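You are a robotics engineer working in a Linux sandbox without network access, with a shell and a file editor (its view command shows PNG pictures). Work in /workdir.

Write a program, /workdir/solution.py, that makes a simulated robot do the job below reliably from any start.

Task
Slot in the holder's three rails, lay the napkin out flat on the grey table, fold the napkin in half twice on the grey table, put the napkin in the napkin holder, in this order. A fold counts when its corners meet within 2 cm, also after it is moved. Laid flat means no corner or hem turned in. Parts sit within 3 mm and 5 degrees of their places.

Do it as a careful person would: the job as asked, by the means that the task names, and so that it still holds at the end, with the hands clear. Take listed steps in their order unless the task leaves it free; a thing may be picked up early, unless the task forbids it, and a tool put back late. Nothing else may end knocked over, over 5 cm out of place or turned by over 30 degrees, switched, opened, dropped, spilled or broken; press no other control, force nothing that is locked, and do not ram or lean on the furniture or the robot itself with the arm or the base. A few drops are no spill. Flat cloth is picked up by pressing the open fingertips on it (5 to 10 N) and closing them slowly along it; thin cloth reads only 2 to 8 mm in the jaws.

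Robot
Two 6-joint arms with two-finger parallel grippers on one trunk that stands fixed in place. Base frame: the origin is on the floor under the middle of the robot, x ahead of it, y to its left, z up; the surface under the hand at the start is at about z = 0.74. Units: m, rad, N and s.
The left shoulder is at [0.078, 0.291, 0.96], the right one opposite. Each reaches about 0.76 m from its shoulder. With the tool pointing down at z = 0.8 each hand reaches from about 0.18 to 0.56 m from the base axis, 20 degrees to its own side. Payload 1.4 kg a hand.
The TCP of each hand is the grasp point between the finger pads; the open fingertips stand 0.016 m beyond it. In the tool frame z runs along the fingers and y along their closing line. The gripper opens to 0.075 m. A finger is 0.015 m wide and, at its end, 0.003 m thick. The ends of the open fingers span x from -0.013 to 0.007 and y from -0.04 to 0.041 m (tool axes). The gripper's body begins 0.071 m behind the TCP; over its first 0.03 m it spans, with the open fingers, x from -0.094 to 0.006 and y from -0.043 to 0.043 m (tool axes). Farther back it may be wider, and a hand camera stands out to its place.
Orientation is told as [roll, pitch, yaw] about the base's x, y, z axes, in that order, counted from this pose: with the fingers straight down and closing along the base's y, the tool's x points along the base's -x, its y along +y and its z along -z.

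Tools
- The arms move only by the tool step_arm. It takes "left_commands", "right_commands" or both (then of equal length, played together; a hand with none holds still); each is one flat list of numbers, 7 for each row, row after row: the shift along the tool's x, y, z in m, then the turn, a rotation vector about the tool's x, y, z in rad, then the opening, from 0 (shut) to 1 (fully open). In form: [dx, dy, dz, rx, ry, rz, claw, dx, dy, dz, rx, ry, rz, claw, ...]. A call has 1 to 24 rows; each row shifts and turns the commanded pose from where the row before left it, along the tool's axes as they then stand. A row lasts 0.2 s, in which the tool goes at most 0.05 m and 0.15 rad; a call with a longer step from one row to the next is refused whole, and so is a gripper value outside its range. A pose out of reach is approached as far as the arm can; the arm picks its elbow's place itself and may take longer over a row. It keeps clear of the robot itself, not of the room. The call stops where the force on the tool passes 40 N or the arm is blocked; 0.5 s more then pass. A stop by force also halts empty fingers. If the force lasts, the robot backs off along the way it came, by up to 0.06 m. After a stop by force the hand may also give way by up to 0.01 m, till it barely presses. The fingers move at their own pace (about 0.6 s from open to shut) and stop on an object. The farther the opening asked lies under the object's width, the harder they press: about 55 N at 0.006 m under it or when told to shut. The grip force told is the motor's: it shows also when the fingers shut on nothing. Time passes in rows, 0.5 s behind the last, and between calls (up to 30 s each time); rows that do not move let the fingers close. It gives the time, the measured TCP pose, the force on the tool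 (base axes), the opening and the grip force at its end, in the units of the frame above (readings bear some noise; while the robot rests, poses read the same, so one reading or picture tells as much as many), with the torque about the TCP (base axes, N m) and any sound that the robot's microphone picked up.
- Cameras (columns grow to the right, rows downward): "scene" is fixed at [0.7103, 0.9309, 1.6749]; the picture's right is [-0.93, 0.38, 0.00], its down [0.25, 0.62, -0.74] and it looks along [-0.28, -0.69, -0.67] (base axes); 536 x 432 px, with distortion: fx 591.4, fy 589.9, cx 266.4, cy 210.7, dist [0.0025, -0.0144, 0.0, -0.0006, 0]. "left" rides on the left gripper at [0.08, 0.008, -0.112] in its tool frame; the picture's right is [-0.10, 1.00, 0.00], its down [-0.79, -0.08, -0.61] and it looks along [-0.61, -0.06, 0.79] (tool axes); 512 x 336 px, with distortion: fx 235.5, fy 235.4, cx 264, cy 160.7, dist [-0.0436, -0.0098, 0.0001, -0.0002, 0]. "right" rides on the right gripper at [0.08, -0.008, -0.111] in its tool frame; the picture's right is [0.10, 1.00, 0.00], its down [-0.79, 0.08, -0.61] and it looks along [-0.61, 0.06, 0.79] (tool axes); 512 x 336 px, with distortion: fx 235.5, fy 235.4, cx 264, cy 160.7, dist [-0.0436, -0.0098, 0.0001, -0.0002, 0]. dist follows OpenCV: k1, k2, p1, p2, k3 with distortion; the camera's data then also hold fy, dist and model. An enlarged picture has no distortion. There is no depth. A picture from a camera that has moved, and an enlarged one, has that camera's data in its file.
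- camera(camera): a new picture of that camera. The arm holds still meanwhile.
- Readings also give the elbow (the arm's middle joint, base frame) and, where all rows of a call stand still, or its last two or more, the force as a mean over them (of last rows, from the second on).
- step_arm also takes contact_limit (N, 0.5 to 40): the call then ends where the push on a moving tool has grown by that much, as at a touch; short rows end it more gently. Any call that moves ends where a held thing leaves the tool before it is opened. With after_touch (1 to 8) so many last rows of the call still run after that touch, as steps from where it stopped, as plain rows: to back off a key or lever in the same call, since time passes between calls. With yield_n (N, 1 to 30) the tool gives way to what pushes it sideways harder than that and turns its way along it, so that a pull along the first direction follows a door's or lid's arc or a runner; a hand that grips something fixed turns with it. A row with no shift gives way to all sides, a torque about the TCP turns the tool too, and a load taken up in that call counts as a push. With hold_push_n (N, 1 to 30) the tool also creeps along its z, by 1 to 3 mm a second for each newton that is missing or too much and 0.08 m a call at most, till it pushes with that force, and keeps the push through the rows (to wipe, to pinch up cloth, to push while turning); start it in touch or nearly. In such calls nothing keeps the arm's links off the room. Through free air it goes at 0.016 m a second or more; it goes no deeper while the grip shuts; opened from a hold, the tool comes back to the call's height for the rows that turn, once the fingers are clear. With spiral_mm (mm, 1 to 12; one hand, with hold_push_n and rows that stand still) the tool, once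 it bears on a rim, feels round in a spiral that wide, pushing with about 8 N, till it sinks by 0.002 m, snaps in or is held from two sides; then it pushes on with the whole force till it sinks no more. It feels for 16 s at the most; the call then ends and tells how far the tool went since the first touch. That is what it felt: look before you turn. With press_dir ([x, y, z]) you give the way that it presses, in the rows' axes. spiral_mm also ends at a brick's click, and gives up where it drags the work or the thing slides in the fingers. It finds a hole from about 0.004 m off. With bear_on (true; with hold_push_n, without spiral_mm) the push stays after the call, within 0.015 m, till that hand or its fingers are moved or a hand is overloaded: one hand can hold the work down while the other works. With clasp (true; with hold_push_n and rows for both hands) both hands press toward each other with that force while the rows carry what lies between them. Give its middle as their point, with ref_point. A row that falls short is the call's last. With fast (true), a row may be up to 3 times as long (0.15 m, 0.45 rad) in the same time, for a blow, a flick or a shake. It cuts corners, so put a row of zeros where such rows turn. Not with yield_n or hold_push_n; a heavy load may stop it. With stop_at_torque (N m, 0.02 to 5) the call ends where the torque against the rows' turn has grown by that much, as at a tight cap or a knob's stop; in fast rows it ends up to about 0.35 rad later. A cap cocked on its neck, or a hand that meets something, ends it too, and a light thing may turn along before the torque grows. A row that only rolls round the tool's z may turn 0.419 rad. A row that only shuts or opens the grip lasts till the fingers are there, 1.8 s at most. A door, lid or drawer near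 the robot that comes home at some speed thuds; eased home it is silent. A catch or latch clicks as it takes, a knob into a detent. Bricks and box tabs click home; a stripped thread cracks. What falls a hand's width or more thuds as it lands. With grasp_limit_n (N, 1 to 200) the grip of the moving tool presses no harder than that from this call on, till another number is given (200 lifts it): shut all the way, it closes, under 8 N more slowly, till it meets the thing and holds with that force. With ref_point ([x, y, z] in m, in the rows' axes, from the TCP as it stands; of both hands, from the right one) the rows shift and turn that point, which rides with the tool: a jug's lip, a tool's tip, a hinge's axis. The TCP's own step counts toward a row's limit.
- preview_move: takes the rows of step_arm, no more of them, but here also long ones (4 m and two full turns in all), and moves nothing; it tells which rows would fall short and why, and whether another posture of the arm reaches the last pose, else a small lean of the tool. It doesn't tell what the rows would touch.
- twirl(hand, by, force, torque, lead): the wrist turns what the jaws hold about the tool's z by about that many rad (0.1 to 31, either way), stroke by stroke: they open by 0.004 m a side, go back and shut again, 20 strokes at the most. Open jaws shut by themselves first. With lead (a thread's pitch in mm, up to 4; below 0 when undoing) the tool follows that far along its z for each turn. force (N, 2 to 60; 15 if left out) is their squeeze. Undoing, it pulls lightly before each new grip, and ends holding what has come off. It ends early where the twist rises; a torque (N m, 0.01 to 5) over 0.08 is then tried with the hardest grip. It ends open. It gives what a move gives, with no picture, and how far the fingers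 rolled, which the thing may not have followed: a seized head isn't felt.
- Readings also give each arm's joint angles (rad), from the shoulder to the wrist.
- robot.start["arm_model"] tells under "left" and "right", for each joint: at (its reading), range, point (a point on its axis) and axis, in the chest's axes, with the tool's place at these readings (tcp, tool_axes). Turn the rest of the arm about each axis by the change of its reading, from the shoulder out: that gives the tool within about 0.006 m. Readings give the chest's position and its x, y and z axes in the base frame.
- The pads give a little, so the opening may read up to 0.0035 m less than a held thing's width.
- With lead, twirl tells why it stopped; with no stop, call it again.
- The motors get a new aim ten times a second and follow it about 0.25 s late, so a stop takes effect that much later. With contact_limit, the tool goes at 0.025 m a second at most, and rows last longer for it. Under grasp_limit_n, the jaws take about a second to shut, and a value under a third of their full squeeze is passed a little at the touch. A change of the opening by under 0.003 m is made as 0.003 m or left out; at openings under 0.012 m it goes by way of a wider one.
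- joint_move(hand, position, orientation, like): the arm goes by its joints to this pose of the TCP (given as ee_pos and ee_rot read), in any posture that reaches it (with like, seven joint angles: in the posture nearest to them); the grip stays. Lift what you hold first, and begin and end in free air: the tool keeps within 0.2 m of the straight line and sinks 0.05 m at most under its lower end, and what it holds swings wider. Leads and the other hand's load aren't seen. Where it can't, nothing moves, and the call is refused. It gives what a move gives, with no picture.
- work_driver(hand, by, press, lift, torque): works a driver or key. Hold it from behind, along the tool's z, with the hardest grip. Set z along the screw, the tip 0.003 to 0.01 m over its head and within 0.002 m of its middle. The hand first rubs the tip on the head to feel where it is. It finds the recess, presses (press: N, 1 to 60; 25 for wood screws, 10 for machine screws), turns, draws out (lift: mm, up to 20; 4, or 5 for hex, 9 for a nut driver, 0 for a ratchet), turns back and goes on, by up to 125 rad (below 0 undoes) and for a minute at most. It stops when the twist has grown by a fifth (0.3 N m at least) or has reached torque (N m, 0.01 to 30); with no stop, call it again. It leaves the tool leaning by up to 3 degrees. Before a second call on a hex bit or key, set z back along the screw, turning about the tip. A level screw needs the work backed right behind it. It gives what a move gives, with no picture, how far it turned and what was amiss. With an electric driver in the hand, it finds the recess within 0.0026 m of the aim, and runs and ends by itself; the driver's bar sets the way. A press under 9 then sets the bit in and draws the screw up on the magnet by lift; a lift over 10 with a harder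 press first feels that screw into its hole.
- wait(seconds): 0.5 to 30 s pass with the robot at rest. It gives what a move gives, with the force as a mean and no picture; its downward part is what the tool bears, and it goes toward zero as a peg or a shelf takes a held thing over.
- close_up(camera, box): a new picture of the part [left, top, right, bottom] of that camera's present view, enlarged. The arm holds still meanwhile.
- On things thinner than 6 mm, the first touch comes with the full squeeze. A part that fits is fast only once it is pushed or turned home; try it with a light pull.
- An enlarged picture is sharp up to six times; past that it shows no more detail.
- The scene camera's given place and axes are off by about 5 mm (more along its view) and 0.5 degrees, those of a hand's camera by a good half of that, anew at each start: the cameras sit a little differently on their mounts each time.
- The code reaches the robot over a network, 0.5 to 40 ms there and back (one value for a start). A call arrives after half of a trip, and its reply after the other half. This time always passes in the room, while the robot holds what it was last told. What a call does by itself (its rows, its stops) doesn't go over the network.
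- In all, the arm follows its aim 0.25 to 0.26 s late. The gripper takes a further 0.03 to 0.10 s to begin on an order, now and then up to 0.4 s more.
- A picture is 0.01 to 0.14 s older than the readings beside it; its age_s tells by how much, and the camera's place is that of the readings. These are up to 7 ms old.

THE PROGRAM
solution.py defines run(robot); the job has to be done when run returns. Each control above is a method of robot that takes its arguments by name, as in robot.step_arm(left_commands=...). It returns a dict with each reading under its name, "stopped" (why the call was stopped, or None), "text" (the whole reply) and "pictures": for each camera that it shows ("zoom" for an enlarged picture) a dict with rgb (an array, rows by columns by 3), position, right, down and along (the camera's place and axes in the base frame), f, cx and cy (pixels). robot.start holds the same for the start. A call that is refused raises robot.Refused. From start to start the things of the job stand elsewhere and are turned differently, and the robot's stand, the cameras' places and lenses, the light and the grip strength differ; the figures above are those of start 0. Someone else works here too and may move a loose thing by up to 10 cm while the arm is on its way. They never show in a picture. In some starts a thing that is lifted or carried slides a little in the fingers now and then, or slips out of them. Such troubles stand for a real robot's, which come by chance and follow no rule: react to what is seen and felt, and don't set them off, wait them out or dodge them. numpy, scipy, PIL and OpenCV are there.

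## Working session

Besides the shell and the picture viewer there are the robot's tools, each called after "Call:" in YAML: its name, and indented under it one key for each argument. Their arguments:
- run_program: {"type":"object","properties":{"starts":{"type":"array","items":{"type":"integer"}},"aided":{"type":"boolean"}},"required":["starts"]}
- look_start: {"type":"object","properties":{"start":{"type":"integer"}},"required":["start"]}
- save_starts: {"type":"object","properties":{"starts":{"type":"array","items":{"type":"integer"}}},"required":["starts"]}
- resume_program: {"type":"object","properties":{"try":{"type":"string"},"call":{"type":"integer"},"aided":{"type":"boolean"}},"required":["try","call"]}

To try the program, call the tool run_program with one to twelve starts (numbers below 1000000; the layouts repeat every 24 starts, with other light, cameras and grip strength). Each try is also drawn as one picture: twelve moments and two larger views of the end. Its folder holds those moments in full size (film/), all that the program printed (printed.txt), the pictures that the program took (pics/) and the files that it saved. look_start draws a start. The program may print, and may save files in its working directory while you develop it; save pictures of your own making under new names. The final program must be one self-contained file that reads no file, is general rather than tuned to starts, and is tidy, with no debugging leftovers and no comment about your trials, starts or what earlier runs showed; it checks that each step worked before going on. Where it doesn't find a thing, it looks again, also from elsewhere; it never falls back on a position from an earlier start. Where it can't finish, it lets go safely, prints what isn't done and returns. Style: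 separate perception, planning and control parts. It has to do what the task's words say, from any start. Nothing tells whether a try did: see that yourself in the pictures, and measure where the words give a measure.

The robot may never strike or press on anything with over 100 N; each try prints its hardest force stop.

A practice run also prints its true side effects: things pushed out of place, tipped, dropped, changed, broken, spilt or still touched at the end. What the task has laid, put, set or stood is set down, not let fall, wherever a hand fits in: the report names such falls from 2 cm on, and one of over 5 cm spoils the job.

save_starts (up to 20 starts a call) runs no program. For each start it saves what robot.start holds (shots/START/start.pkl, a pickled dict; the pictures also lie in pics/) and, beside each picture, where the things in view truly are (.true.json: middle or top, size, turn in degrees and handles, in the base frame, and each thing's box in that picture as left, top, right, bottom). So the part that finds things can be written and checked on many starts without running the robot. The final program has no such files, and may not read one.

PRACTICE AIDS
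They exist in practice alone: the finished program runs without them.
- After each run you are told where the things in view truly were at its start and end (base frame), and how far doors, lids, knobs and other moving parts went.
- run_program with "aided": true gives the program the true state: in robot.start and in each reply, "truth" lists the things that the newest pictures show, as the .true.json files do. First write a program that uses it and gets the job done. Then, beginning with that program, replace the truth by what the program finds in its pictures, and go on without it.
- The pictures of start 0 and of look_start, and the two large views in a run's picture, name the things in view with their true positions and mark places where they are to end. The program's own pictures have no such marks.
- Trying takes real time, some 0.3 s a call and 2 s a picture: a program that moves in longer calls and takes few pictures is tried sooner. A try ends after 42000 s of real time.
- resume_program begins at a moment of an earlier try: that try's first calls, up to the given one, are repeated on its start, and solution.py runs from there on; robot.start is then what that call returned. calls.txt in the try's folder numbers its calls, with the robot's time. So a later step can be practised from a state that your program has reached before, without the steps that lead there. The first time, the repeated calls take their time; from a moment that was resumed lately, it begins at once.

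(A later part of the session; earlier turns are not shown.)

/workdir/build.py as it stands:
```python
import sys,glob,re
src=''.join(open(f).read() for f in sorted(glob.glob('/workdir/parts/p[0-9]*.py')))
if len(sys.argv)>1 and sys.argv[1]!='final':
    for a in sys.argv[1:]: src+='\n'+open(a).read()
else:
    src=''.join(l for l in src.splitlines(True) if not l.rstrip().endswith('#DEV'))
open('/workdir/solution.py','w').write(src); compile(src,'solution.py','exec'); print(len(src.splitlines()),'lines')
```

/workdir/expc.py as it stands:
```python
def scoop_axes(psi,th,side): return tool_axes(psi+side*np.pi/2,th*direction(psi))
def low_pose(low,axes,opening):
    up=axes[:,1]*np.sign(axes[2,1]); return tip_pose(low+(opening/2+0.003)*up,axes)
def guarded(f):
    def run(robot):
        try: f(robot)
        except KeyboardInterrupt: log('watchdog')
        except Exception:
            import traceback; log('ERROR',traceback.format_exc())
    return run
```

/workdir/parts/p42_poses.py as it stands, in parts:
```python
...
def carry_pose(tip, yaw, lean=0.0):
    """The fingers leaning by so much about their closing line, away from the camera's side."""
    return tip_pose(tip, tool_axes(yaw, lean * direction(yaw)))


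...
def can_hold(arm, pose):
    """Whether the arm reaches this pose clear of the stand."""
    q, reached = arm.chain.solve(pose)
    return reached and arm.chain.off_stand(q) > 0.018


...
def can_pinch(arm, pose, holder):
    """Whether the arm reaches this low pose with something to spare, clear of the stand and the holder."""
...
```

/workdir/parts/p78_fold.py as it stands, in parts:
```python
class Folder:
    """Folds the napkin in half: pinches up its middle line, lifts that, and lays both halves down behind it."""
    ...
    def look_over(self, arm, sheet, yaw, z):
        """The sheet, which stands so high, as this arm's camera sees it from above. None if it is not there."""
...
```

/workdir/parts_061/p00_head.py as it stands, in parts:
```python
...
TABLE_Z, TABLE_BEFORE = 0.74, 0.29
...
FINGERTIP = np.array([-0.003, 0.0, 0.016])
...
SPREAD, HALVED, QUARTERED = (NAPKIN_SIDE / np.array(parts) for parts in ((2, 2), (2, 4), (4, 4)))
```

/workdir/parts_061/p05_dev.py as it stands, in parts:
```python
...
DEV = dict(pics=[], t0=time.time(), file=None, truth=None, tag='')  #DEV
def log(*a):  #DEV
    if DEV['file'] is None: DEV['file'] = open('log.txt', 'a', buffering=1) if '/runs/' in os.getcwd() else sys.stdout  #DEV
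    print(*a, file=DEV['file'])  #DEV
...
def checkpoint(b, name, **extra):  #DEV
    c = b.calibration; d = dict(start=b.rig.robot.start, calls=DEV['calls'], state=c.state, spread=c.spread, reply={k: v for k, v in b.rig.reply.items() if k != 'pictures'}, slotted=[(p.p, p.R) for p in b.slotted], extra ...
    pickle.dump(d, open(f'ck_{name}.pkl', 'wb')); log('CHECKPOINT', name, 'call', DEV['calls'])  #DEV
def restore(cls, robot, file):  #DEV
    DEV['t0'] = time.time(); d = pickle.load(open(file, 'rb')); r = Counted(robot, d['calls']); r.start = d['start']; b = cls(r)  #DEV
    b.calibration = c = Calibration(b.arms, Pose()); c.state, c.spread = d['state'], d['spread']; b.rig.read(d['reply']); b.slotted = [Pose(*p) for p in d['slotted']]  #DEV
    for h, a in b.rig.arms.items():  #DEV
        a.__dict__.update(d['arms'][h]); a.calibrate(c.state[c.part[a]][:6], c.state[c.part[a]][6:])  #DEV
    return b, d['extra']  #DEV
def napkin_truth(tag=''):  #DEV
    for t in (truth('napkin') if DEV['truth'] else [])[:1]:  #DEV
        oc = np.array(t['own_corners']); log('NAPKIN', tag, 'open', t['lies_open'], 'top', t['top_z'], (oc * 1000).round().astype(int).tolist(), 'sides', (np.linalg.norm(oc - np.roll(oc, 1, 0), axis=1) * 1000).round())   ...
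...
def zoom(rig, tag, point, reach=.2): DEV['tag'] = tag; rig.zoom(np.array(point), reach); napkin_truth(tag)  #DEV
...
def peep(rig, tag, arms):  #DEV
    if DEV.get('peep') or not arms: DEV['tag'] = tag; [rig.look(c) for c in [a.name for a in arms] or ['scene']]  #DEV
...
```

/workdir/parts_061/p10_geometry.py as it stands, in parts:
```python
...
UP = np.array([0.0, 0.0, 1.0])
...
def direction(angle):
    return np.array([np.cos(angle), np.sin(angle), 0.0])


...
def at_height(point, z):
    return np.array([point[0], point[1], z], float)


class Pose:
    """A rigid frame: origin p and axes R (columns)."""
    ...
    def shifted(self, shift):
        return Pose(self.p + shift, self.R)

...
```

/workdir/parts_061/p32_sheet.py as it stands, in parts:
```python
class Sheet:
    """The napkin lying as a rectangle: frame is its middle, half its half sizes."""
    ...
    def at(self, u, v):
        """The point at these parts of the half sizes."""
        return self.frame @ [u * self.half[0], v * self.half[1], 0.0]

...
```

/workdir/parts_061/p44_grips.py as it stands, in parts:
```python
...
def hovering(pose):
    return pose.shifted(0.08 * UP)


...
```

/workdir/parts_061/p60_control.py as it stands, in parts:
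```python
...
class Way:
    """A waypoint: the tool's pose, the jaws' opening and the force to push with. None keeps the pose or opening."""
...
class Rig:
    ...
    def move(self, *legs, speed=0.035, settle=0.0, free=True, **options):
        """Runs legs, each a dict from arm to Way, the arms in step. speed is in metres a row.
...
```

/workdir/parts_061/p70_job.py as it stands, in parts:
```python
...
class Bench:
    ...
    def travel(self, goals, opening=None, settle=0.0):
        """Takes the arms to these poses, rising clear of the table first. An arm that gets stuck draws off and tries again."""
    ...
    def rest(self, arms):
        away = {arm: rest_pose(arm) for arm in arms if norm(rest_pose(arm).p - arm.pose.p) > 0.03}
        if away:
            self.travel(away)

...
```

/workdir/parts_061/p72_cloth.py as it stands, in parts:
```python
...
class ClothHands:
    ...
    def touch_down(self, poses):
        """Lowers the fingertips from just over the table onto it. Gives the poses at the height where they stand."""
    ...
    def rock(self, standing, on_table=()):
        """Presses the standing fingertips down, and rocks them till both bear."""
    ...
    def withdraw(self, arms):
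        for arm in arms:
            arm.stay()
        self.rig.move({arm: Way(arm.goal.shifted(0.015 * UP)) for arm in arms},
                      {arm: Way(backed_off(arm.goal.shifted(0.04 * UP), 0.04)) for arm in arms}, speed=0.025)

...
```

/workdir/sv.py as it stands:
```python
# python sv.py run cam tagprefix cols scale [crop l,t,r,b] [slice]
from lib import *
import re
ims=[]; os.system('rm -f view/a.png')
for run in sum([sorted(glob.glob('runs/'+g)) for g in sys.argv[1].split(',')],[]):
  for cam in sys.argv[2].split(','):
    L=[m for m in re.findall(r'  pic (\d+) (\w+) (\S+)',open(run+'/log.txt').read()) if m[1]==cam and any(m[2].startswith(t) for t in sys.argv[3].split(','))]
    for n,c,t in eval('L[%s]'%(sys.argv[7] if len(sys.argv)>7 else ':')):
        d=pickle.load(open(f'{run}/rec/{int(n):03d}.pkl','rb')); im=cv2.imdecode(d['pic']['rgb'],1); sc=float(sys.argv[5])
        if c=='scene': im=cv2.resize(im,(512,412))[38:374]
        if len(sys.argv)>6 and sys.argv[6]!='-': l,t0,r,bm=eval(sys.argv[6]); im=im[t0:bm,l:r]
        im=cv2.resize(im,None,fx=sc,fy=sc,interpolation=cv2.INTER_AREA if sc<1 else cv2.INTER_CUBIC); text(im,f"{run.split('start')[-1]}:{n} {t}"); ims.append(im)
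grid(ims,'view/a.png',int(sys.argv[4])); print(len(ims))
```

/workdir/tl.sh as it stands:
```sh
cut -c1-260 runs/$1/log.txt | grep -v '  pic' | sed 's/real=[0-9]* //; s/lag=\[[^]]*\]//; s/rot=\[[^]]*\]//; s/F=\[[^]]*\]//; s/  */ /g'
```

View /workdir/view/a.png

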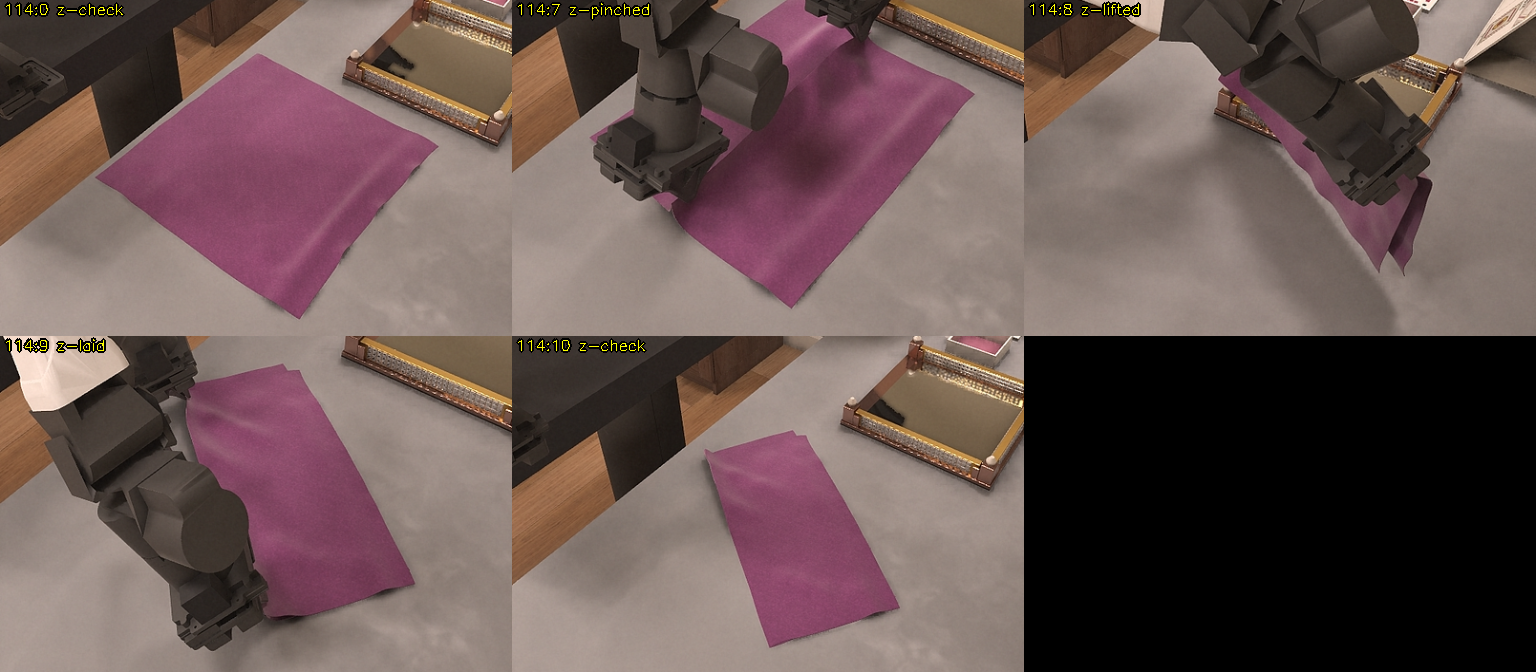

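```bash
cd /workdir && tail -2 runs/064_start114/calls.txt | cut -c1-150; cat > exp.py <<'E'
@guarded
def run(robot):
    b,extra=restore(Bench,robot,'/workdir/runs/064_start114/ck_half.pkl'); DEV['limit']=600; DEV['peep']=True
    f=Folder(b); h=f.hands; rig=b.rig; L,R=rig.left,rig.right; sheet=Sheet(Pose(*extra['sheet']),HALVED)
    al=sheet.frame.yaw; d=direction(al-.785)
    def shot(tag,p): zoom(rig,'z-'+tag,p,.1); peep(rig,tag,[L,R])
    sl=f.look_over(L,Sheet(sheet.frame,sheet.half),al-.5,TABLE_Z+.004); b.rest([L])
    sr=f.look_over(R,sheet,al+2.3,TABLE_Z+.004)
    AL,AR=sl.at(-1,1),sr.at(-1,1); log('A',AL,AR,sheet.at(-1,1))
    sp=carry_pose(AR+.1*d,al-.785+np.pi,.6)
    ax=scoop_axes(al-.65,.95,-1); op=.045
    b.travel({R:hovering(sp),L:low_pose(AL-.025*d+.06*UP,ax,op)},.074)
    rig.move({R:Way(sp.shifted(.015*UP)),L:Way(low_pose(AL-.025*d+.012*UP,ax,op),op)},speed=.025,settle=.002)
    h.rock(h.touch_down({R:sp}))
    shot('pressed',AL+.04*d)
    for o in (.064,.054):
        rig.move({R:Way(R.goal,o,-7*UP)},speed=.009,free=False); log('w',R.width); shot(f'spout{o}',AL+.04*d)
    st=h.touch_down({L:low_pose(AL-.025*d,ax,op)})[L]; log('touch',(st.p-low_pose(AL-.025*d,ax,op).p)*1000)
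    rig.move({L:Way(st.shifted(.003*UP))},{L:Way(st.shifted(.003*UP+.04*d))},speed=.012,free=False); shot('in15',AL+.04*d)
    rig.move({L:Way(st.shifted(.003*UP+.07*d))},speed=.012,free=False); shot('in45',AL+.04*d)
    up=ax[:,1]*np.sign(ax[2,1])
    rig.move({L:Way(L.goal.shifted(-op/2*up+.004*UP),0.0)},{L:Way()},speed=.009,free=False); log('w',L.width,L.squeeze); shot('shut',AL+.04*d)
    h.withdraw([R])
    rig.move({L:Way(L.goal.shifted(.04*UP))},speed=.012); log('w',L.width,L.squeeze); shot('lift',AL+.04*d)
E
python build.py expc.py exp.py
```

```text
271 381.1 s step_arm
272 381.2 s close_up
2498 lines
```

Call:
resume_program:
  try: "064_start114"
  call: 272
  aided: true

```text
start 114: the program ran to its end; ended at 422 s after 39 calls; force stops 0; side effects: none; picture: runs/065_start114/film.png
truly, at the start (base frame, m): rhinestone rail middle [0.264, 0.147, 0.752], turned 85.0 degrees; rhinestone rail middle [0.327, 0.24, 0.752], turned 79.0 degrees; rhinestone rail middle [0.381, 0.214, 0.752], turned -87.0 degrees; napkin middle [0.458, -0.144, 0.755], its own corners [[0.508, -0.11, 0.741], [0.546, -0.179, 0.751], [0.445, -0.303, 0.741], [0.383, -0.041, 0.741]], 37% lying open; grey table top [0.595, -0.07, 0.74], turned -90.0 degrees; napkin holder top [0.54, 0.205, 0.748], turned -90.0 degrees; napkin holder middle [0.54, 0.205, 0.766], turned -90.0 degrees; little drawer middle [0.344, 0.455, 0.755], turned -90.0 degrees; little drawer middle [0.499, 0.415, 0.755], turned -90.0 degrees; little drawer middle [0.344, 0.58, 0.755], turned -90.0 degrees; chest top middle [0.505, 0.558, 0.755], turned -90.0 degrees
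truly, at the end (base frame, m): rhinestone rail middle [0.539, 0.091, 0.76], turned -180.0 degrees; rhinestone rail middle [0.538, 0.321, 0.76], turned -180.0 degrees; rhinestone rail middle [0.654, 0.206, 0.76], turned -90.0 degrees; napkin middle [0.463, -0.134, 0.742], its own corners [[0.358, 0.024, 0.741], [0.638, -0.157, 0.741], [0.649, -0.167, 0.742], [0.375, 0.022, 0.742]], 51% lying open; grey table top [0.595, -0.07, 0.74], turned -90.0 degrees; napkin holder top [0.54, 0.206, 0.748], turned -90.0 degrees; napkin holder middle [0.54, 0.206, 0.766], turned -90.0 degrees
truly, parts that move: brown carton left bottom flap turns from 90 (shut) to 0 (open) degrees: 0 at the start, 0 to 0 on the way, 0 at the end; brown carton left wall turns from 90 (shut) to 0 (open) degrees: 2 at the start, 2 to 2 on the way, 2 at the end; brown carton front bottom flap turns from 90 (shut) to 0 (open) degrees: 0 at the start, 0 to 0 on the way, 0 at the end
```

```bash
cd /workdir; sh tl.sh 065_start114 | cut -c1-150 | tail -32; python sv.py 065_start114 scene,left,right z-,press,spout,in,shut,lift 7 0.55
```

```text
 t=389.4 l n=17 tip=[290. 419.2 939.6] miss=[-0. 0.8 0.4] w=0.0736 gf=0.0 
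 t=392.9 r n=15 tip=[ 456.8 -136. 906.9] miss=[ 1.5 -1.7 -0.1] w=0.0739 gf=0.1 
 over right 409 [ 2.5 -5.2 0. ] 0.03 [334. 164.]
A [0.3793 0.0177 0.74 ] [0.3723 0.0213 0.74 ] [0.3798 0.0287 0.74 ]
 t=398.2 l n=23 tip=[377.6 29.8 818.2] miss=[ 1.9 -1.6 2.5] w=0.0736 gf=0.0 
 t=398.2 r n=23 tip=[389.1 -80. 819.7] miss=[-0.6 2.6 0.3] w=0.0739 gf=0.0 
 t=399.5 l n=4 tip=[380.5 26.3 774.5] miss=[-1. 1.9 -1.8] w=0.0449 gf=0.1 
 t=399.5 r n=4 tip=[387.7 -78.9 754.2] miss=[0.9 1.4 0.8] w=0.0739 gf=0.1 
 t=400.3 l n=1 tip=[379. 27. 772.6] miss=[0.6 1.1 0.2] w=0.0449 gf=0.0 
 t=401.8 r n=5 tip=[391.1 -73.3 745.4] miss=[ -2.6 -4.1 -11.4] w=0.0739 gf=0.3 
 t=403.7 r n=7 tip=[392.4 -74.9 745.1] miss=[-1.3 1.6 0.3] w=0.0736 gf=0.1 
 pressed right [ 1.3 -1.6 -0.3] tilt -0.1
NAPKIN z-pressed open 0.52 top 0.758 [[364, 24, 741], [642, -162, 741], [654, -172, 742], [388, 26, 741]] sides [ 24. 334. 16. 332.]
 t=405.0 r n=3 tip=[393.7 -75.3 744.7] miss=[-1.4 0.5 0.5] w=0.063 gf=0.8 
w 0.063
NAPKIN z-spout0.064 open 0.51 top 0.758 [[363, 23, 741], [641, -161, 741], [652, -171, 742], [386, 25, 741]] sides [ 23. 333. 15. 330.]
 t=411.2 r n=3 tip=[394.1 -74.3 745.5] miss=[-1.7 -0.6 -0.3] w=0.0541 gf=0.5 
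w 0.0541
NAPKIN z-spout0.054 open 0.5 top 0.758 [[362, 23, 741], [639, -158, 741], [650, -168, 742], [380, 21, 741]] sides [ 18. 331. 15. 330.]
 t=412.9 l n=5 tip=[381.9 24.6 761.9] miss=[-2.4 3.5 -7.2] w=0.0446 gf=0.0 
touch [ 2.354 -3.5341 1.2068]
 t=414.7 l n=6 tip=[390.8 -17.4 769.4] miss=[-2.4 2.5 -4.5] w=0.0449 gf=0.0 
NAPKIN z-in15 open 0.5 top 0.758 [[362, 23, 741], [639, -158, 741], [650, -168, 742], [380, 21, 741]] sides [ 18. 331. 15. 330.]
 t=416.2 l n=4 tip=[395.3 -47. 769.8] miss=[-2. 2.5 -4.8] w=0.0449 gf=0.0 
NAPKIN z-in45 open 0.5 top 0.758 [[362, 23, 741], [639, -158, 741], [650, -168, 742], [379, 21, 741]] sides [ 17. 331. 15. 330.]
 t=418.1 l n=6 tip=[388.9 -31.6 751.2] miss=[ 0.6 -0.3 -0.6] w=0.0 gf=41.1 
w 0.0 41.1
NAPKIN z-shut open 0.5 top 0.758 [[362, 23, 741], [639, -158, 741], [650, -168, 742], [379, 21, 741]] sides [ 17. 331. 15. 330.]
 t=419.9 r n=6 tip=[399.4 -96.5 819.8] miss=[-2.7 0.3 -1. ] w=0.0541 gf=0.1 
 t=421.5 l n=5 tip=[390.8 -33.1 795.8] miss=[-1.4 1.1 -5.1] w=0.0 gf=42.0 
w 0.0 42.0
NAPKIN z-lift open 0.51 top 0.758 [[358, 24, 741], [638, -157, 741], [649, -167, 742], [375, 22, 742]] sides [ 17. 333. 15. 333.]
21
```

View /workdir/view/a.png

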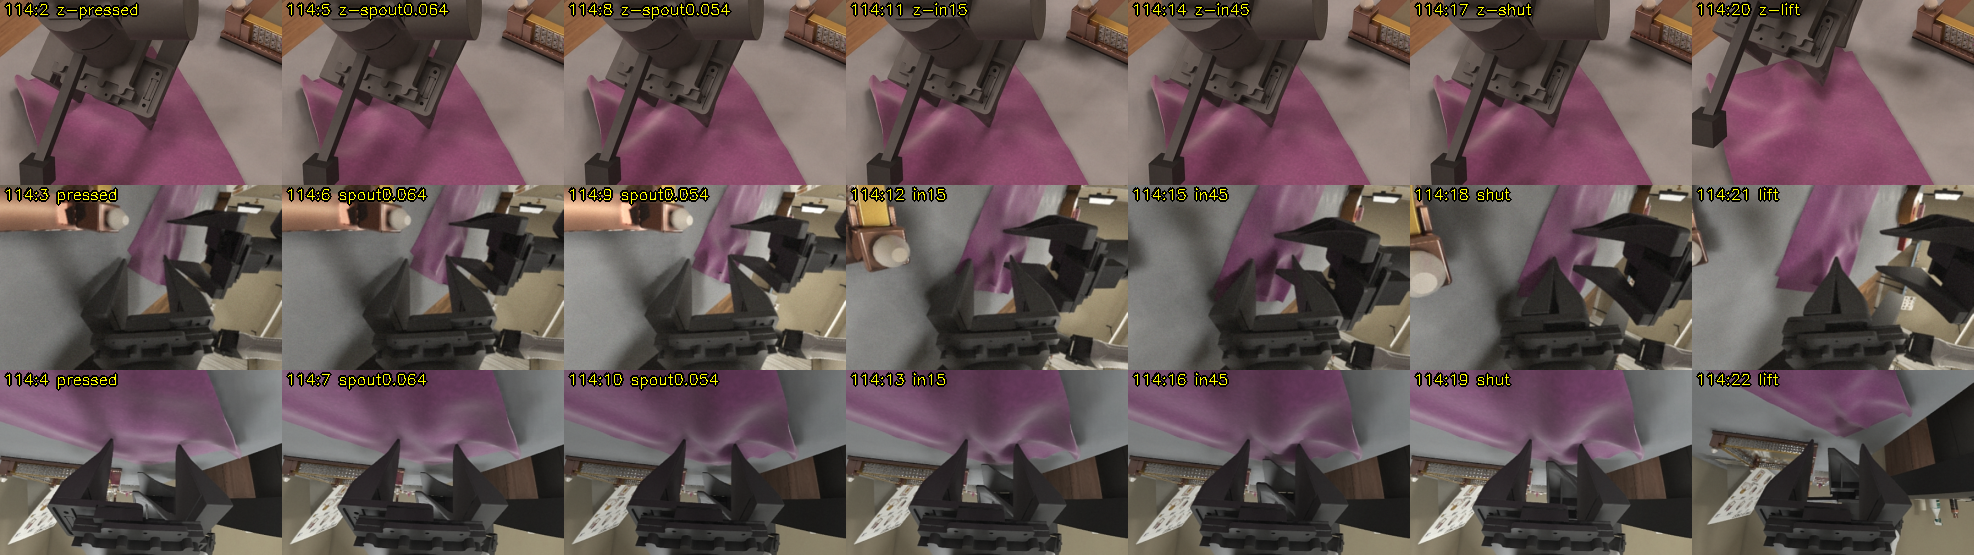

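```bash
cd /workdir && python sv.py 065_start114 left,right press,spout0.054,in15 3 2.4 170,20,390,200
```

```text
6
```

View /workdir/view/a.png

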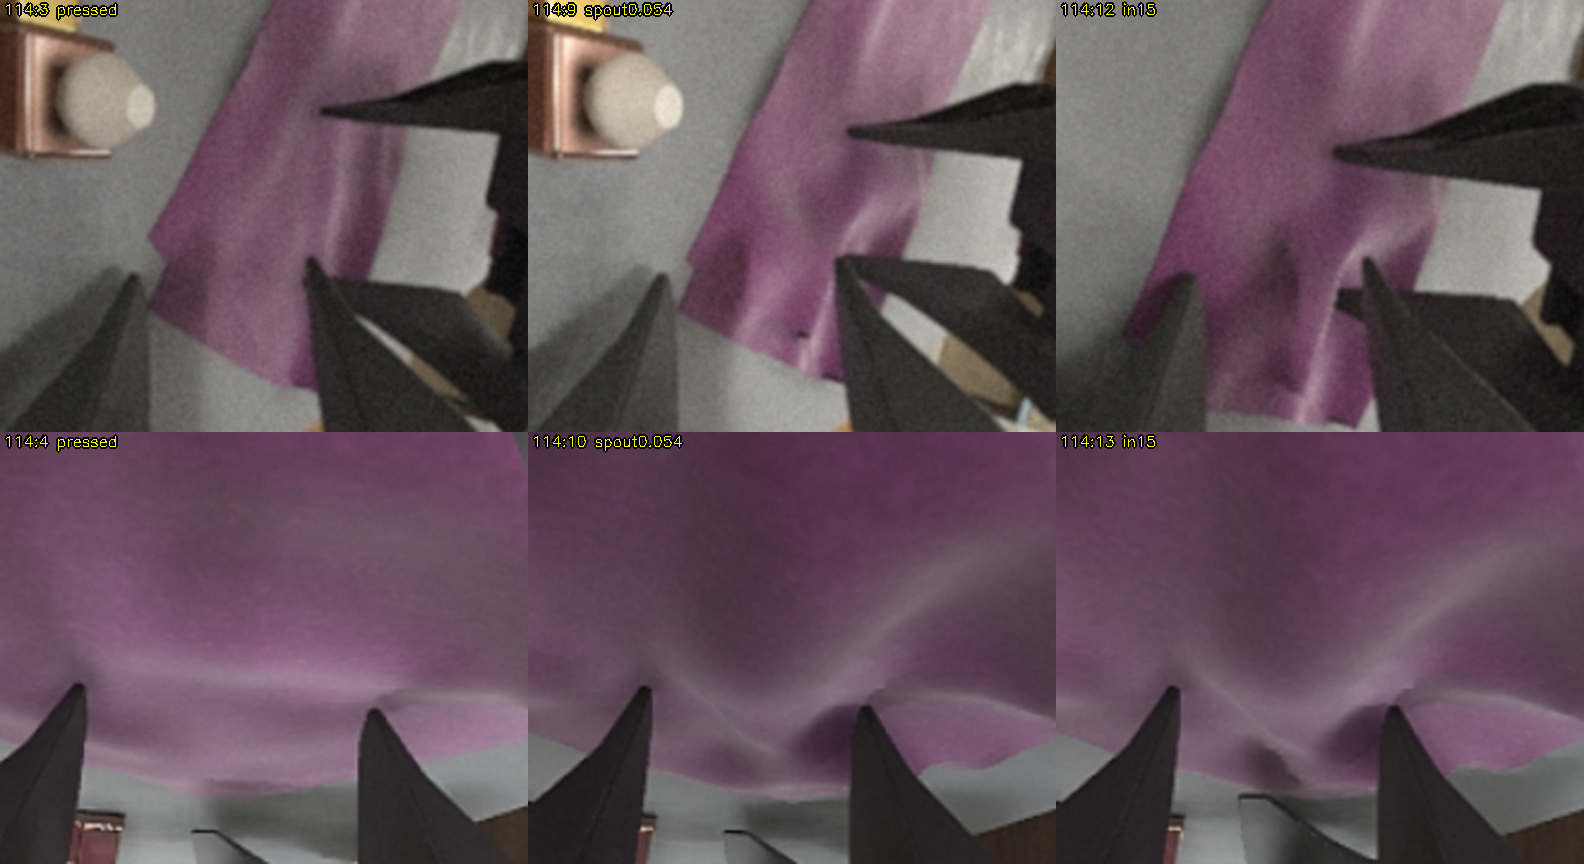

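```bash
cd /workdir; cat > exp.py <<'E'
@guarded
def run(robot):
    b,extra=restore(Bench,robot,'/workdir/runs/064_start114/ck_half.pkl'); DEV['limit']=600; DEV['peep']=True
    f=Folder(b); h=f.hands; rig=b.rig; L,R=rig.left,rig.right; sheet=Sheet(Pose(*extra['sheet']),HALVED)
    al=-.6; u=direction(al); v=direction(al+np.pi/2)
    def shot(tag,arms=(L,R)): peep(rig,tag,arms); napkin_truth(tag)
    AL,AR=np.array([.3793,.0177,.74]),np.array([.3723,.0213,.74])
    sp=carry_pose(AR+.07*u-.053*v,al+np.pi,.5); log(can_pinch(R,sp,b.holder))
    if not can_pinch(R,sp,b.holder): sp=carry_pose(AR+.07*u-.053*v,al,-.5); log(can_pinch(R,sp,b.holder))
    ax=scoop_axes(al-.55,.95,-1); op=.045; E=AL-.05*v-.02*u
    b.travel({R:hovering(sp),L:low_pose(E+.06*UP,ax,op)},.074)
    rig.move({R:Way(sp.shifted(.015*UP)),L:Way(low_pose(E+.012*UP,ax,op),op)},speed=.025,settle=.002)
    h.rock(h.touch_down({R:sp}))
    shot('pressed')
    for o in (.06,.048):
        rig.move({R:Way(R.goal,o,-7*UP)},speed=.009,free=False); log('w',R.width); shot(f'spout{o}')
    st=h.touch_down({L:low_pose(E,ax,op)})[L]; log('touch',(st.p-low_pose(E,ax,op).p)*1000)
    rig.move({L:Way(st.shifted(-.001*UP+.035*u))},speed=.012,free=False); shot('in15')
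    rig.move({L:Way(st.shifted(-.001*UP+.055*u))},speed=.012,free=False); shot('in35')
    up=ax[:,1]*np.sign(ax[2,1])
    rig.move({L:Way(L.goal.shifted(-op/2*up+.004*UP),0.0)},{L:Way()},speed=.009,free=False); log('w',L.width,L.squeeze); shot('shut')
    h.withdraw([R])
    rig.move({L:Way(L.goal.shifted(.04*UP))},speed=.012); log('w',L.width,L.squeeze); shot('lift'); zoom(rig,'z-lift',AL,.1)
E
python build.py expc.py exp.py
```

```text
2497 lines
```

Call:
resume_program:
  try: "064_start114"
  call: 272
  aided: true

```text
start 114: the program ran to its end; ended at 404 s after 27 calls; force stops 0; side effects: napkin is still touched; picture: runs/066_start114/film.png
truly, at the start (base frame, m): rhinestone rail middle [0.264, 0.147, 0.752], turned 85.0 degrees; rhinestone rail middle [0.327, 0.24, 0.752], turned 79.0 degrees; rhinestone rail middle [0.381, 0.214, 0.752], turned -87.0 degrees; napkin middle [0.458, -0.144, 0.755], its own corners [[0.508, -0.11, 0.741], [0.546, -0.179, 0.751], [0.445, -0.303, 0.741], [0.383, -0.041, 0.741]], 37% lying open; grey table top [0.595, -0.07, 0.74], turned -90.0 degrees; napkin holder top [0.54, 0.205, 0.748], turned -90.0 degrees; napkin holder middle [0.54, 0.205, 0.766], turned -90.0 degrees; little drawer middle [0.344, 0.455, 0.755], turned -90.0 degrees; little drawer middle [0.499, 0.415, 0.755], turned -90.0 degrees; little drawer middle [0.344, 0.58, 0.755], turned -90.0 degrees; chest top middle [0.505, 0.558, 0.755], turned -90.0 degrees
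truly, at the end (base frame, m): rhinestone rail middle [0.539, 0.091, 0.76], turned -180.0 degrees; rhinestone rail middle [0.538, 0.321, 0.76], turned -180.0 degrees; rhinestone rail middle [0.654, 0.206, 0.76], turned -90.0 degrees; napkin middle [0.466, -0.131, 0.753], its own corners [[0.38, -0.03, 0.784], [0.638, -0.159, 0.741], [0.648, -0.168, 0.742], [0.374, 0.01, 0.79]], 46% lying open; grey table top [0.595, -0.07, 0.74], turned -90.0 degrees; napkin holder top [0.54, 0.206, 0.748], turned -90.0 degrees; napkin holder middle [0.54, 0.206, 0.766], turned -90.0 degrees
truly, parts that move: brown carton left bottom flap turns from 90 (shut) to 0 (open) degrees: 0 at the start, 0 to 0 on the way, 0 at the end; brown carton left wall turns from 90 (shut) to 0 (open) degrees: 2 at the start, 2 to 2 on the way, 2 at the end; brown carton front bottom flap turns from 90 (shut) to 0 (open) degrees: 0 at the start, 0 to 0 on the way, 0 at the end
```

```bash
cd /workdir; sh tl.sh 066_start114 | cut -c1-170 | tail -32; python sv.py 066_start114 left,right press,spout,in,shut,lift 4 1.6 130,0,400,210 :
```

```text
 cal chi 0.0 err [0. 0. 0.]
 cal chi 0.0 err [0. 0. 0.]
False
True
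 t=386.5 l n=23 tip=[338.2 -24.7 817. ] miss=[ 2.4 -1.2 3.7] w=0.0719 gf=0.1 
 t=386.5 r n=23 tip=[400. -61.5 821.8] miss=[ 0.2 -0.4 -1.8] w=0.0742 gf=0.0 
 t=387.8 l n=4 tip=[340.2 -27.7 772.8] miss=[ 0.4 1.9 -0.1] w=0.0449 gf=0.0 
 t=387.8 r n=4 tip=[399.6 -60.2 755.5] miss=[ 0.5 -1.8 -0.5] w=0.0742 gf=0.0 
 t=389.4 r n=5 tip=[399.1 -56.9 743.8] miss=[ 1.1 -5. -9.8] w=0.0742 gf=0.1 
 t=391.3 r n=7 tip=[401. -57.5 741.4] miss=[-1.9 0.5 2.4] w=0.0742 gf=0.1 
 pressed right [ 1.9 -0.5 -2.4] tilt 0.3
NAPKIN pressed open 0.52 top 0.758 [[359, 22, 741], [641, -161, 741], [653, -172, 742], [383, 25, 741]] sides [ 24. 336. 16. 334.]
 t=392.5 r n=3 tip=[401. -57.4 741.4] miss=[-0. -0. -0.] w=0.0578 gf=0.8 
w 0.0578
NAPKIN spout0.06 open 0.5 top 0.758 [[361, 21, 741], [642, -161, 741], [653, -172, 741], [384, 21, 741]] sides [ 23. 335. 16. 331.]
 t=394.1 r n=3 tip=[401.2 -57.2 741.4] miss=[-0.2 -0.2 -0. ] w=0.0479 gf=0.7 
w 0.0479
NAPKIN spout0.048 open 0.49 top 0.762 [[358, 16, 741], [641, -160, 741], [652, -171, 741], [381, 17, 741]] sides [ 23. 333. 16. 330.]
 t=395.5 l n=4 tip=[344.8 -32.4 763.9] miss=[-4.2 6.6 -9.2] w=0.0449 gf=0.1 
touch [ 4.2241 -6.6109 3.1599]
 t=396.9 l n=4 tip=[375.8 -56.1 767.9] miss=[-2.1 3.9 -5. ] w=0.0449 gf=0.0 
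NAPKIN in15 open 0.47 top 0.778 [[365, -16, 750], [641, -160, 741], [652, -171, 741], [379, 11, 743]] sides [ 31. 311. 16. 328.]
 t=398.1 l n=3 tip=[392.9 -67.1 769.9] miss=[-2.6 3.6 -7. ] w=0.0449 gf=0.0 
NAPKIN in35 open 0.46 top 0.783 [[383, -25, 741], [641, -160, 741], [652, -171, 741], [381, 4, 756]] sides [ 33. 291. 16. 323.]
 t=399.9 l n=6 tip=[384.1 -53.2 751. ] miss=[ 0.8 1.7 -2.4] w=0.0026 gf=19.4 
w 0.0026 19.4
NAPKIN shut open 0.47 top 0.778 [[379, -31, 746], [641, -160, 741], [652, -170, 742], [378, 10, 752]] sides [ 41. 292. 15. 328.]
 t=402.1 r n=6 tip=[417.5 -69.2 816.7] miss=[-0.2 1.2 -0. ] w=0.0479 gf=0.2 
 t=403.6 l n=5 tip=[385.6 -52.6 792.4] miss=[-0.7 1. -3.8] w=0.0026 gf=19.6 
w 0.0026 19.6
NAPKIN lift open 0.46 top 0.817 [[380, -30, 784], [638, -159, 741], [648, -169, 742], [374, 10, 790]] sides [ 41. 292. 14. 331.]
NAPKIN z-lift open 0.46 top 0.817 [[380, -30, 784], [638, -159, 741], [648, -168, 742], [374, 10, 790]] sides [ 41. 292. 13. 330.]
14
```

View /workdir/view/a.png

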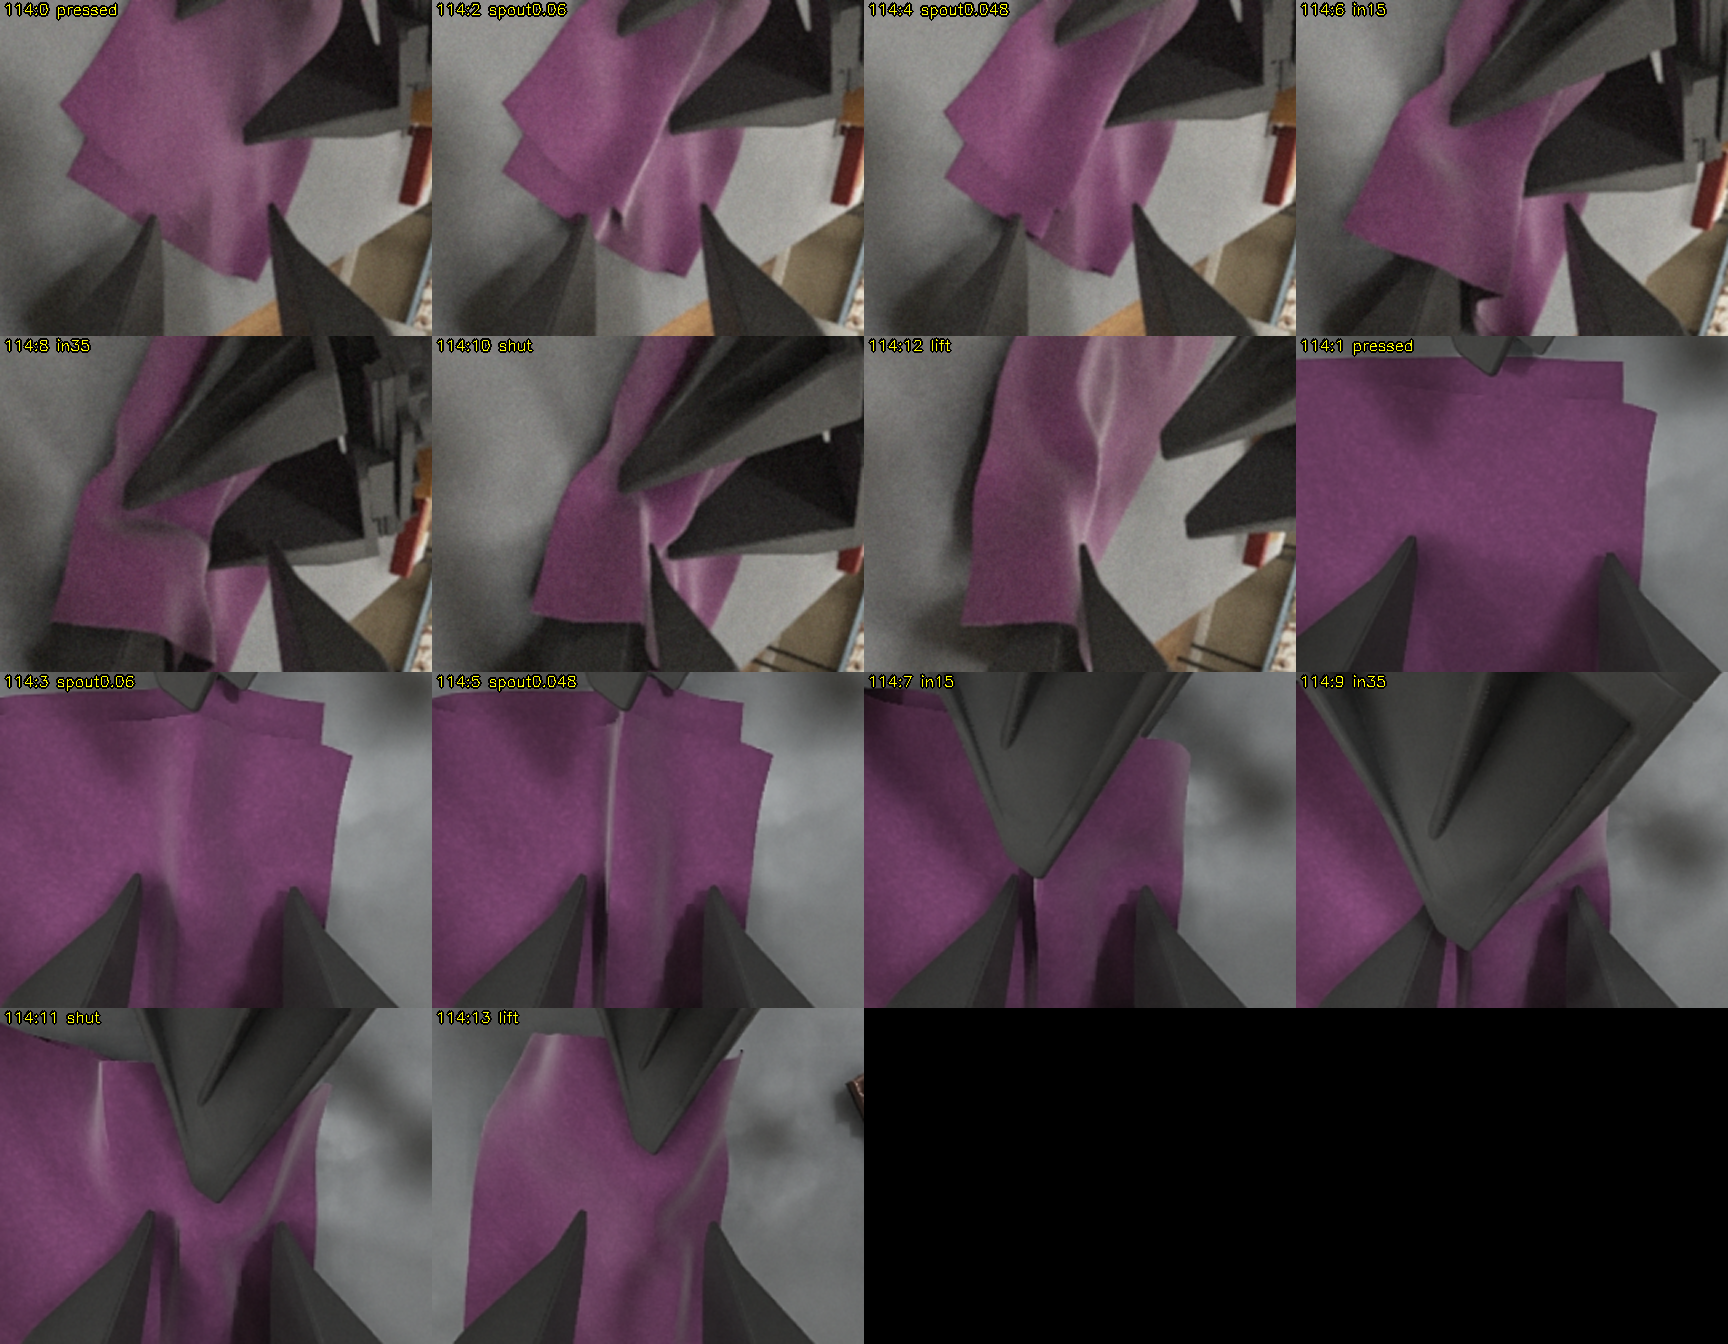

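```bash
cd /workdir; cat > exp.py <<'E'
@guarded
def run(robot):
    b,extra=restore(Bench,robot,'/workdir/runs/064_start114/ck_half.pkl'); DEV['limit']=600; DEV['peep']=True
    f=Folder(b); h=f.hands; rig=b.rig; L,R=rig.left,rig.right
    al=-.6; u=direction(al); v=direction(al+np.pi/2)
    def shot(tag,arms=(L,R)): peep(rig,tag,arms); napkin_truth(tag); log('w',L.width,R.width)
    AL,AR=np.array([.3793,.0177,.74]),np.array([.3723,.0213,.74])
    sp=carry_pose(AR+.03*u-.058*v,al,-.5); log(can_pinch(R,sp,b.holder))
    ax=scoop_axes(al-.45,.95,-1); op=.04; E=AL-.056*v-.024*u; log(can_hold(L,low_pose(E,ax,op)))
    b.travel({R:hovering(sp),L:low_pose(E+.06*UP,ax,op)},.074)
    rig.move({R:Way(sp.shifted(.015*UP)),L:Way(low_pose(E+.012*UP,ax,op),op)},speed=.025,settle=.002)
    h.rock(h.touch_down({R:sp})); E=E+((R.tip-sp@FINGERTIP)@v)*v
    rig.move({R:Way(R.goal,.052,-7*UP)},speed=.009,free=False); shot('arch')
    st=h.touch_down({L:low_pose(E,ax,op)})[L]; log('touch',(st.p-low_pose(E,ax,op).p)*1000)
    st=Pose(at_height(low_pose(E,ax,op).p,st.p[2]),ax)
    rig.move({L:Way(st.shifted(.002*UP))},speed=.012,settle=.0015); shot('ready')
    rig.move({L:Way(st.shifted(-.001*UP+.04*u))},speed=.01,free=False); shot('in20')
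    h.withdraw([R])
    rig.move({L:Way(st.shifted(-.001*UP+.06*u))},speed=.01,free=False); shot('in40')
    rig.move({L:Way(st.shifted(-.001*UP+.062*u+.025*v))},speed=.01,free=False); shot('aside')
    up=ax[:,1]*np.sign(ax[2,1])
    rig.move({L:Way(L.goal.shifted(-op/2*up+.004*UP),0.0)},{L:Way()},speed=.009,free=False); shot('shut')
    rig.move({L:Way(L.goal.shifted(.01*UP))},speed=.012); shot('lift')
    checkpoint(b,'scooped')
E
python build.py expc.py exp.py
```

```text
2498 lines
```

Call:
resume_program:
  try: "064_start114"
  call: 272
  aided: true

```text
start 114: the program ran to its end; ended at 408 s after 30 calls; force stops 0; side effects: napkin is still touched; picture: runs/067_start114/film.png
truly, at the start (base frame, m): rhinestone rail middle [0.264, 0.147, 0.752], turned 85.0 degrees; rhinestone rail middle [0.327, 0.24, 0.752], turned 79.0 degrees; rhinestone rail middle [0.381, 0.214, 0.752], turned -87.0 degrees; napkin middle [0.458, -0.144, 0.755], its own corners [[0.508, -0.11, 0.741], [0.546, -0.179, 0.751], [0.445, -0.303, 0.741], [0.383, -0.041, 0.741]], 37% lying open; grey table top [0.595, -0.07, 0.74], turned -90.0 degrees; napkin holder top [0.54, 0.205, 0.748], turned -90.0 degrees; napkin holder middle [0.54, 0.205, 0.766], turned -90.0 degrees; little drawer middle [0.344, 0.455, 0.755], turned -90.0 degrees; little drawer middle [0.499, 0.415, 0.755], turned -90.0 degrees; little drawer middle [0.344, 0.58, 0.755], turned -90.0 degrees; chest top middle [0.505, 0.558, 0.755], turned -90.0 degrees
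truly, at the end (base frame, m): rhinestone rail middle [0.539, 0.091, 0.76], turned -180.0 degrees; rhinestone rail middle [0.538, 0.321, 0.76], turned -180.0 degrees; rhinestone rail middle [0.654, 0.206, 0.76], turned -90.0 degrees; napkin middle [0.475, -0.126, 0.745], its own corners [[0.397, 0.02, 0.758], [0.641, -0.162, 0.741], [0.651, -0.174, 0.742], [0.415, 0.024, 0.746]], 48% lying open; grey table top [0.595, -0.07, 0.74], turned -90.0 degrees; napkin holder top [0.54, 0.206, 0.748], turned -90.0 degrees; napkin holder middle [0.54, 0.206, 0.766], turned -90.0 degrees; little drawer middle [0.499, 0.415, 0.755], turned -90.0 degrees
truly, parts that move: brown carton left bottom flap turns from 90 (shut) to 0 (open) degrees: 0 at the start, 0 to 0 on the way, 0 at the end; brown carton left wall turns from 90 (shut) to 0 (open) degrees: 2 at the start, 2 to 2 on the way, 2 at the end; brown carton front bottom flap turns from 90 (shut) to 0 (open) degrees: 0 at the start, 0 to 0 on the way, 0 at the end
```

```bash
cd /workdir; sh tl.sh 067_start114 | cut -c1-150 | tail -42; python sv.py 067_start114 left,right arch,ready,in,aside,shut 6 1.2 130,0,400,230 :
```

```text
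 cal chi 0.0 err [0. 0. 0.]
 cal chi 0.0 err [0. 0. 0.]
True
True
 ROUTE gap 0.016 [0] [['right', 'left']]
 t=386.6 l n=23 tip=[332.2 -25.4 816.4] miss=[ 2.4 -1.2 2.3] w=0.0726 gf=0.1 
 t=386.6 r n=23 tip=[363.3 -43.6 822. ] miss=[ 1. 0.1 -2. ] w=0.0716 gf=0.0 
 t=387.9 l n=4 tip=[333.6 -28.8 771.5] miss=[ 0.9 2.2 -0.8] w=0.0399 gf=0.0 
 t=387.9 r n=4 tip=[363.4 -42.2 756.1] miss=[ 0.9 -1.3 -1.1] w=0.0716 gf=0.0 
 t=388.6 l n=1 tip=[333.8 -28.1 771.3] miss=[ 0.8 1.5 -0.6] w=0.0399 gf=0.0 
 t=390.2 r n=5 tip=[361.1 -38.6 743.8] miss=[ 3.2 -5. -9.8] w=0.0716 gf=0.1 
 t=392.1 r n=7 tip=[362.7 -39.2 741.4] miss=[-1.6 0.7 2.4] w=0.0742 gf=0.0 
 pressed right [ 1.6 -0.7 -2.4] tilt 0.1
 t=393.4 r n=4 tip=[363.2 -38.6 741.9] miss=[-0.5 -0.6 -0.4] w=0.0502 gf=1.2 
NAPKIN arch open 0.5 top 0.76 [[356, 16, 752], [640, -160, 741], [651, -170, 742], [376, 17, 751]] sides [ 20. 334. 15. 333.]
w 0.0399 0.0502
 t=395.5 l n=5 tip=[337.9 -29.8 761. ] miss=[-1.8 5.6 -8.2] w=0.0396 gf=0.2 
touch [ 1.7685 -5.5768 2.2498]
 t=396.8 l n=1 tip=[335.6 -24.9 766.3] miss=[ 0.5 0.7 -3.4] w=0.0399 gf=0.0 
 t=398.0 l n=1 tip=[337.7 -26.2 765.5] miss=[-1.6 2. -2.5] w=0.0399 gf=0.0 
 t=398.7 l n=1 tip=[336.2 -24.8 763.3] miss=[-0. 0.6 -0.3] w=0.0399 gf=0.1 
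NAPKIN ready open 0.5 top 0.76 [[355, 17, 746], [640, -160, 741], [651, -170, 742], [376, 18, 744]] sides [ 21. 336. 15. 333.]
w 0.0399 0.0502
 t=401.1 l n=6 tip=[369.8 -50.3 764.4] miss=[-0.6 3.6 -4.5] w=0.0399 gf=0.1 
NAPKIN in20 open 0.49 top 0.76 [[347, -1, 744], [639, -158, 741], [650, -169, 742], [372, 15, 741]] sides [ 30. 332. 16. 333.]
w 0.0399 0.0498
 t=402.9 r n=6 tip=[381.3 -50.8 815.2] miss=[-1.3 1.1 2.1] w=0.0525 gf=0.0 
 t=404.2 l n=4 tip=[387. -60.9 764. ] miss=[-1.3 2.9 -4. ] w=0.0399 gf=0.1 
NAPKIN in40 open 0.48 top 0.763 [[363, -13, 742], [639, -158, 741], [650, -169, 742], [388, 9, 741]] sides [ 33. 312. 16. 317.]
w 0.0399 0.0525
 t=405.6 l n=4 tip=[401.2 -41.5 761.9] miss=[ 0.2 3. -2. ] w=0.0396 gf=0.1 
NAPKIN aside open 0.48 top 0.762 [[377, 5, 741], [641, -162, 741], [651, -173, 742], [409, 24, 741]] sides [ 37. 312. 15. 312.]
w 0.0396 0.0525
 t=407.5 l n=6 tip=[394.9 -28.5 749.1] miss=[ 0.7 -0. -1.4] w=0.002 gf=35.8 
NAPKIN shut open 0.49 top 0.764 [[397, 19, 741], [641, -162, 741], [651, -173, 742], [423, 25, 741]] sides [ 27. 304. 15. 302.]
w 0.002 0.0525
 t=408.3 l n=1 tip=[395.8 -29.2 762.3] miss=[-0.1 0.8 -4.6] w=0.002 gf=35.2 
NAPKIN lift open 0.48 top 0.778 [[397, 20, 758], [641, -162, 741], [651, -174, 742], [415, 23, 746]] sides [ 22. 305. 16. 307.]
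w 0.002 0.0525
CHECKPOINT scooped call 302
12
```

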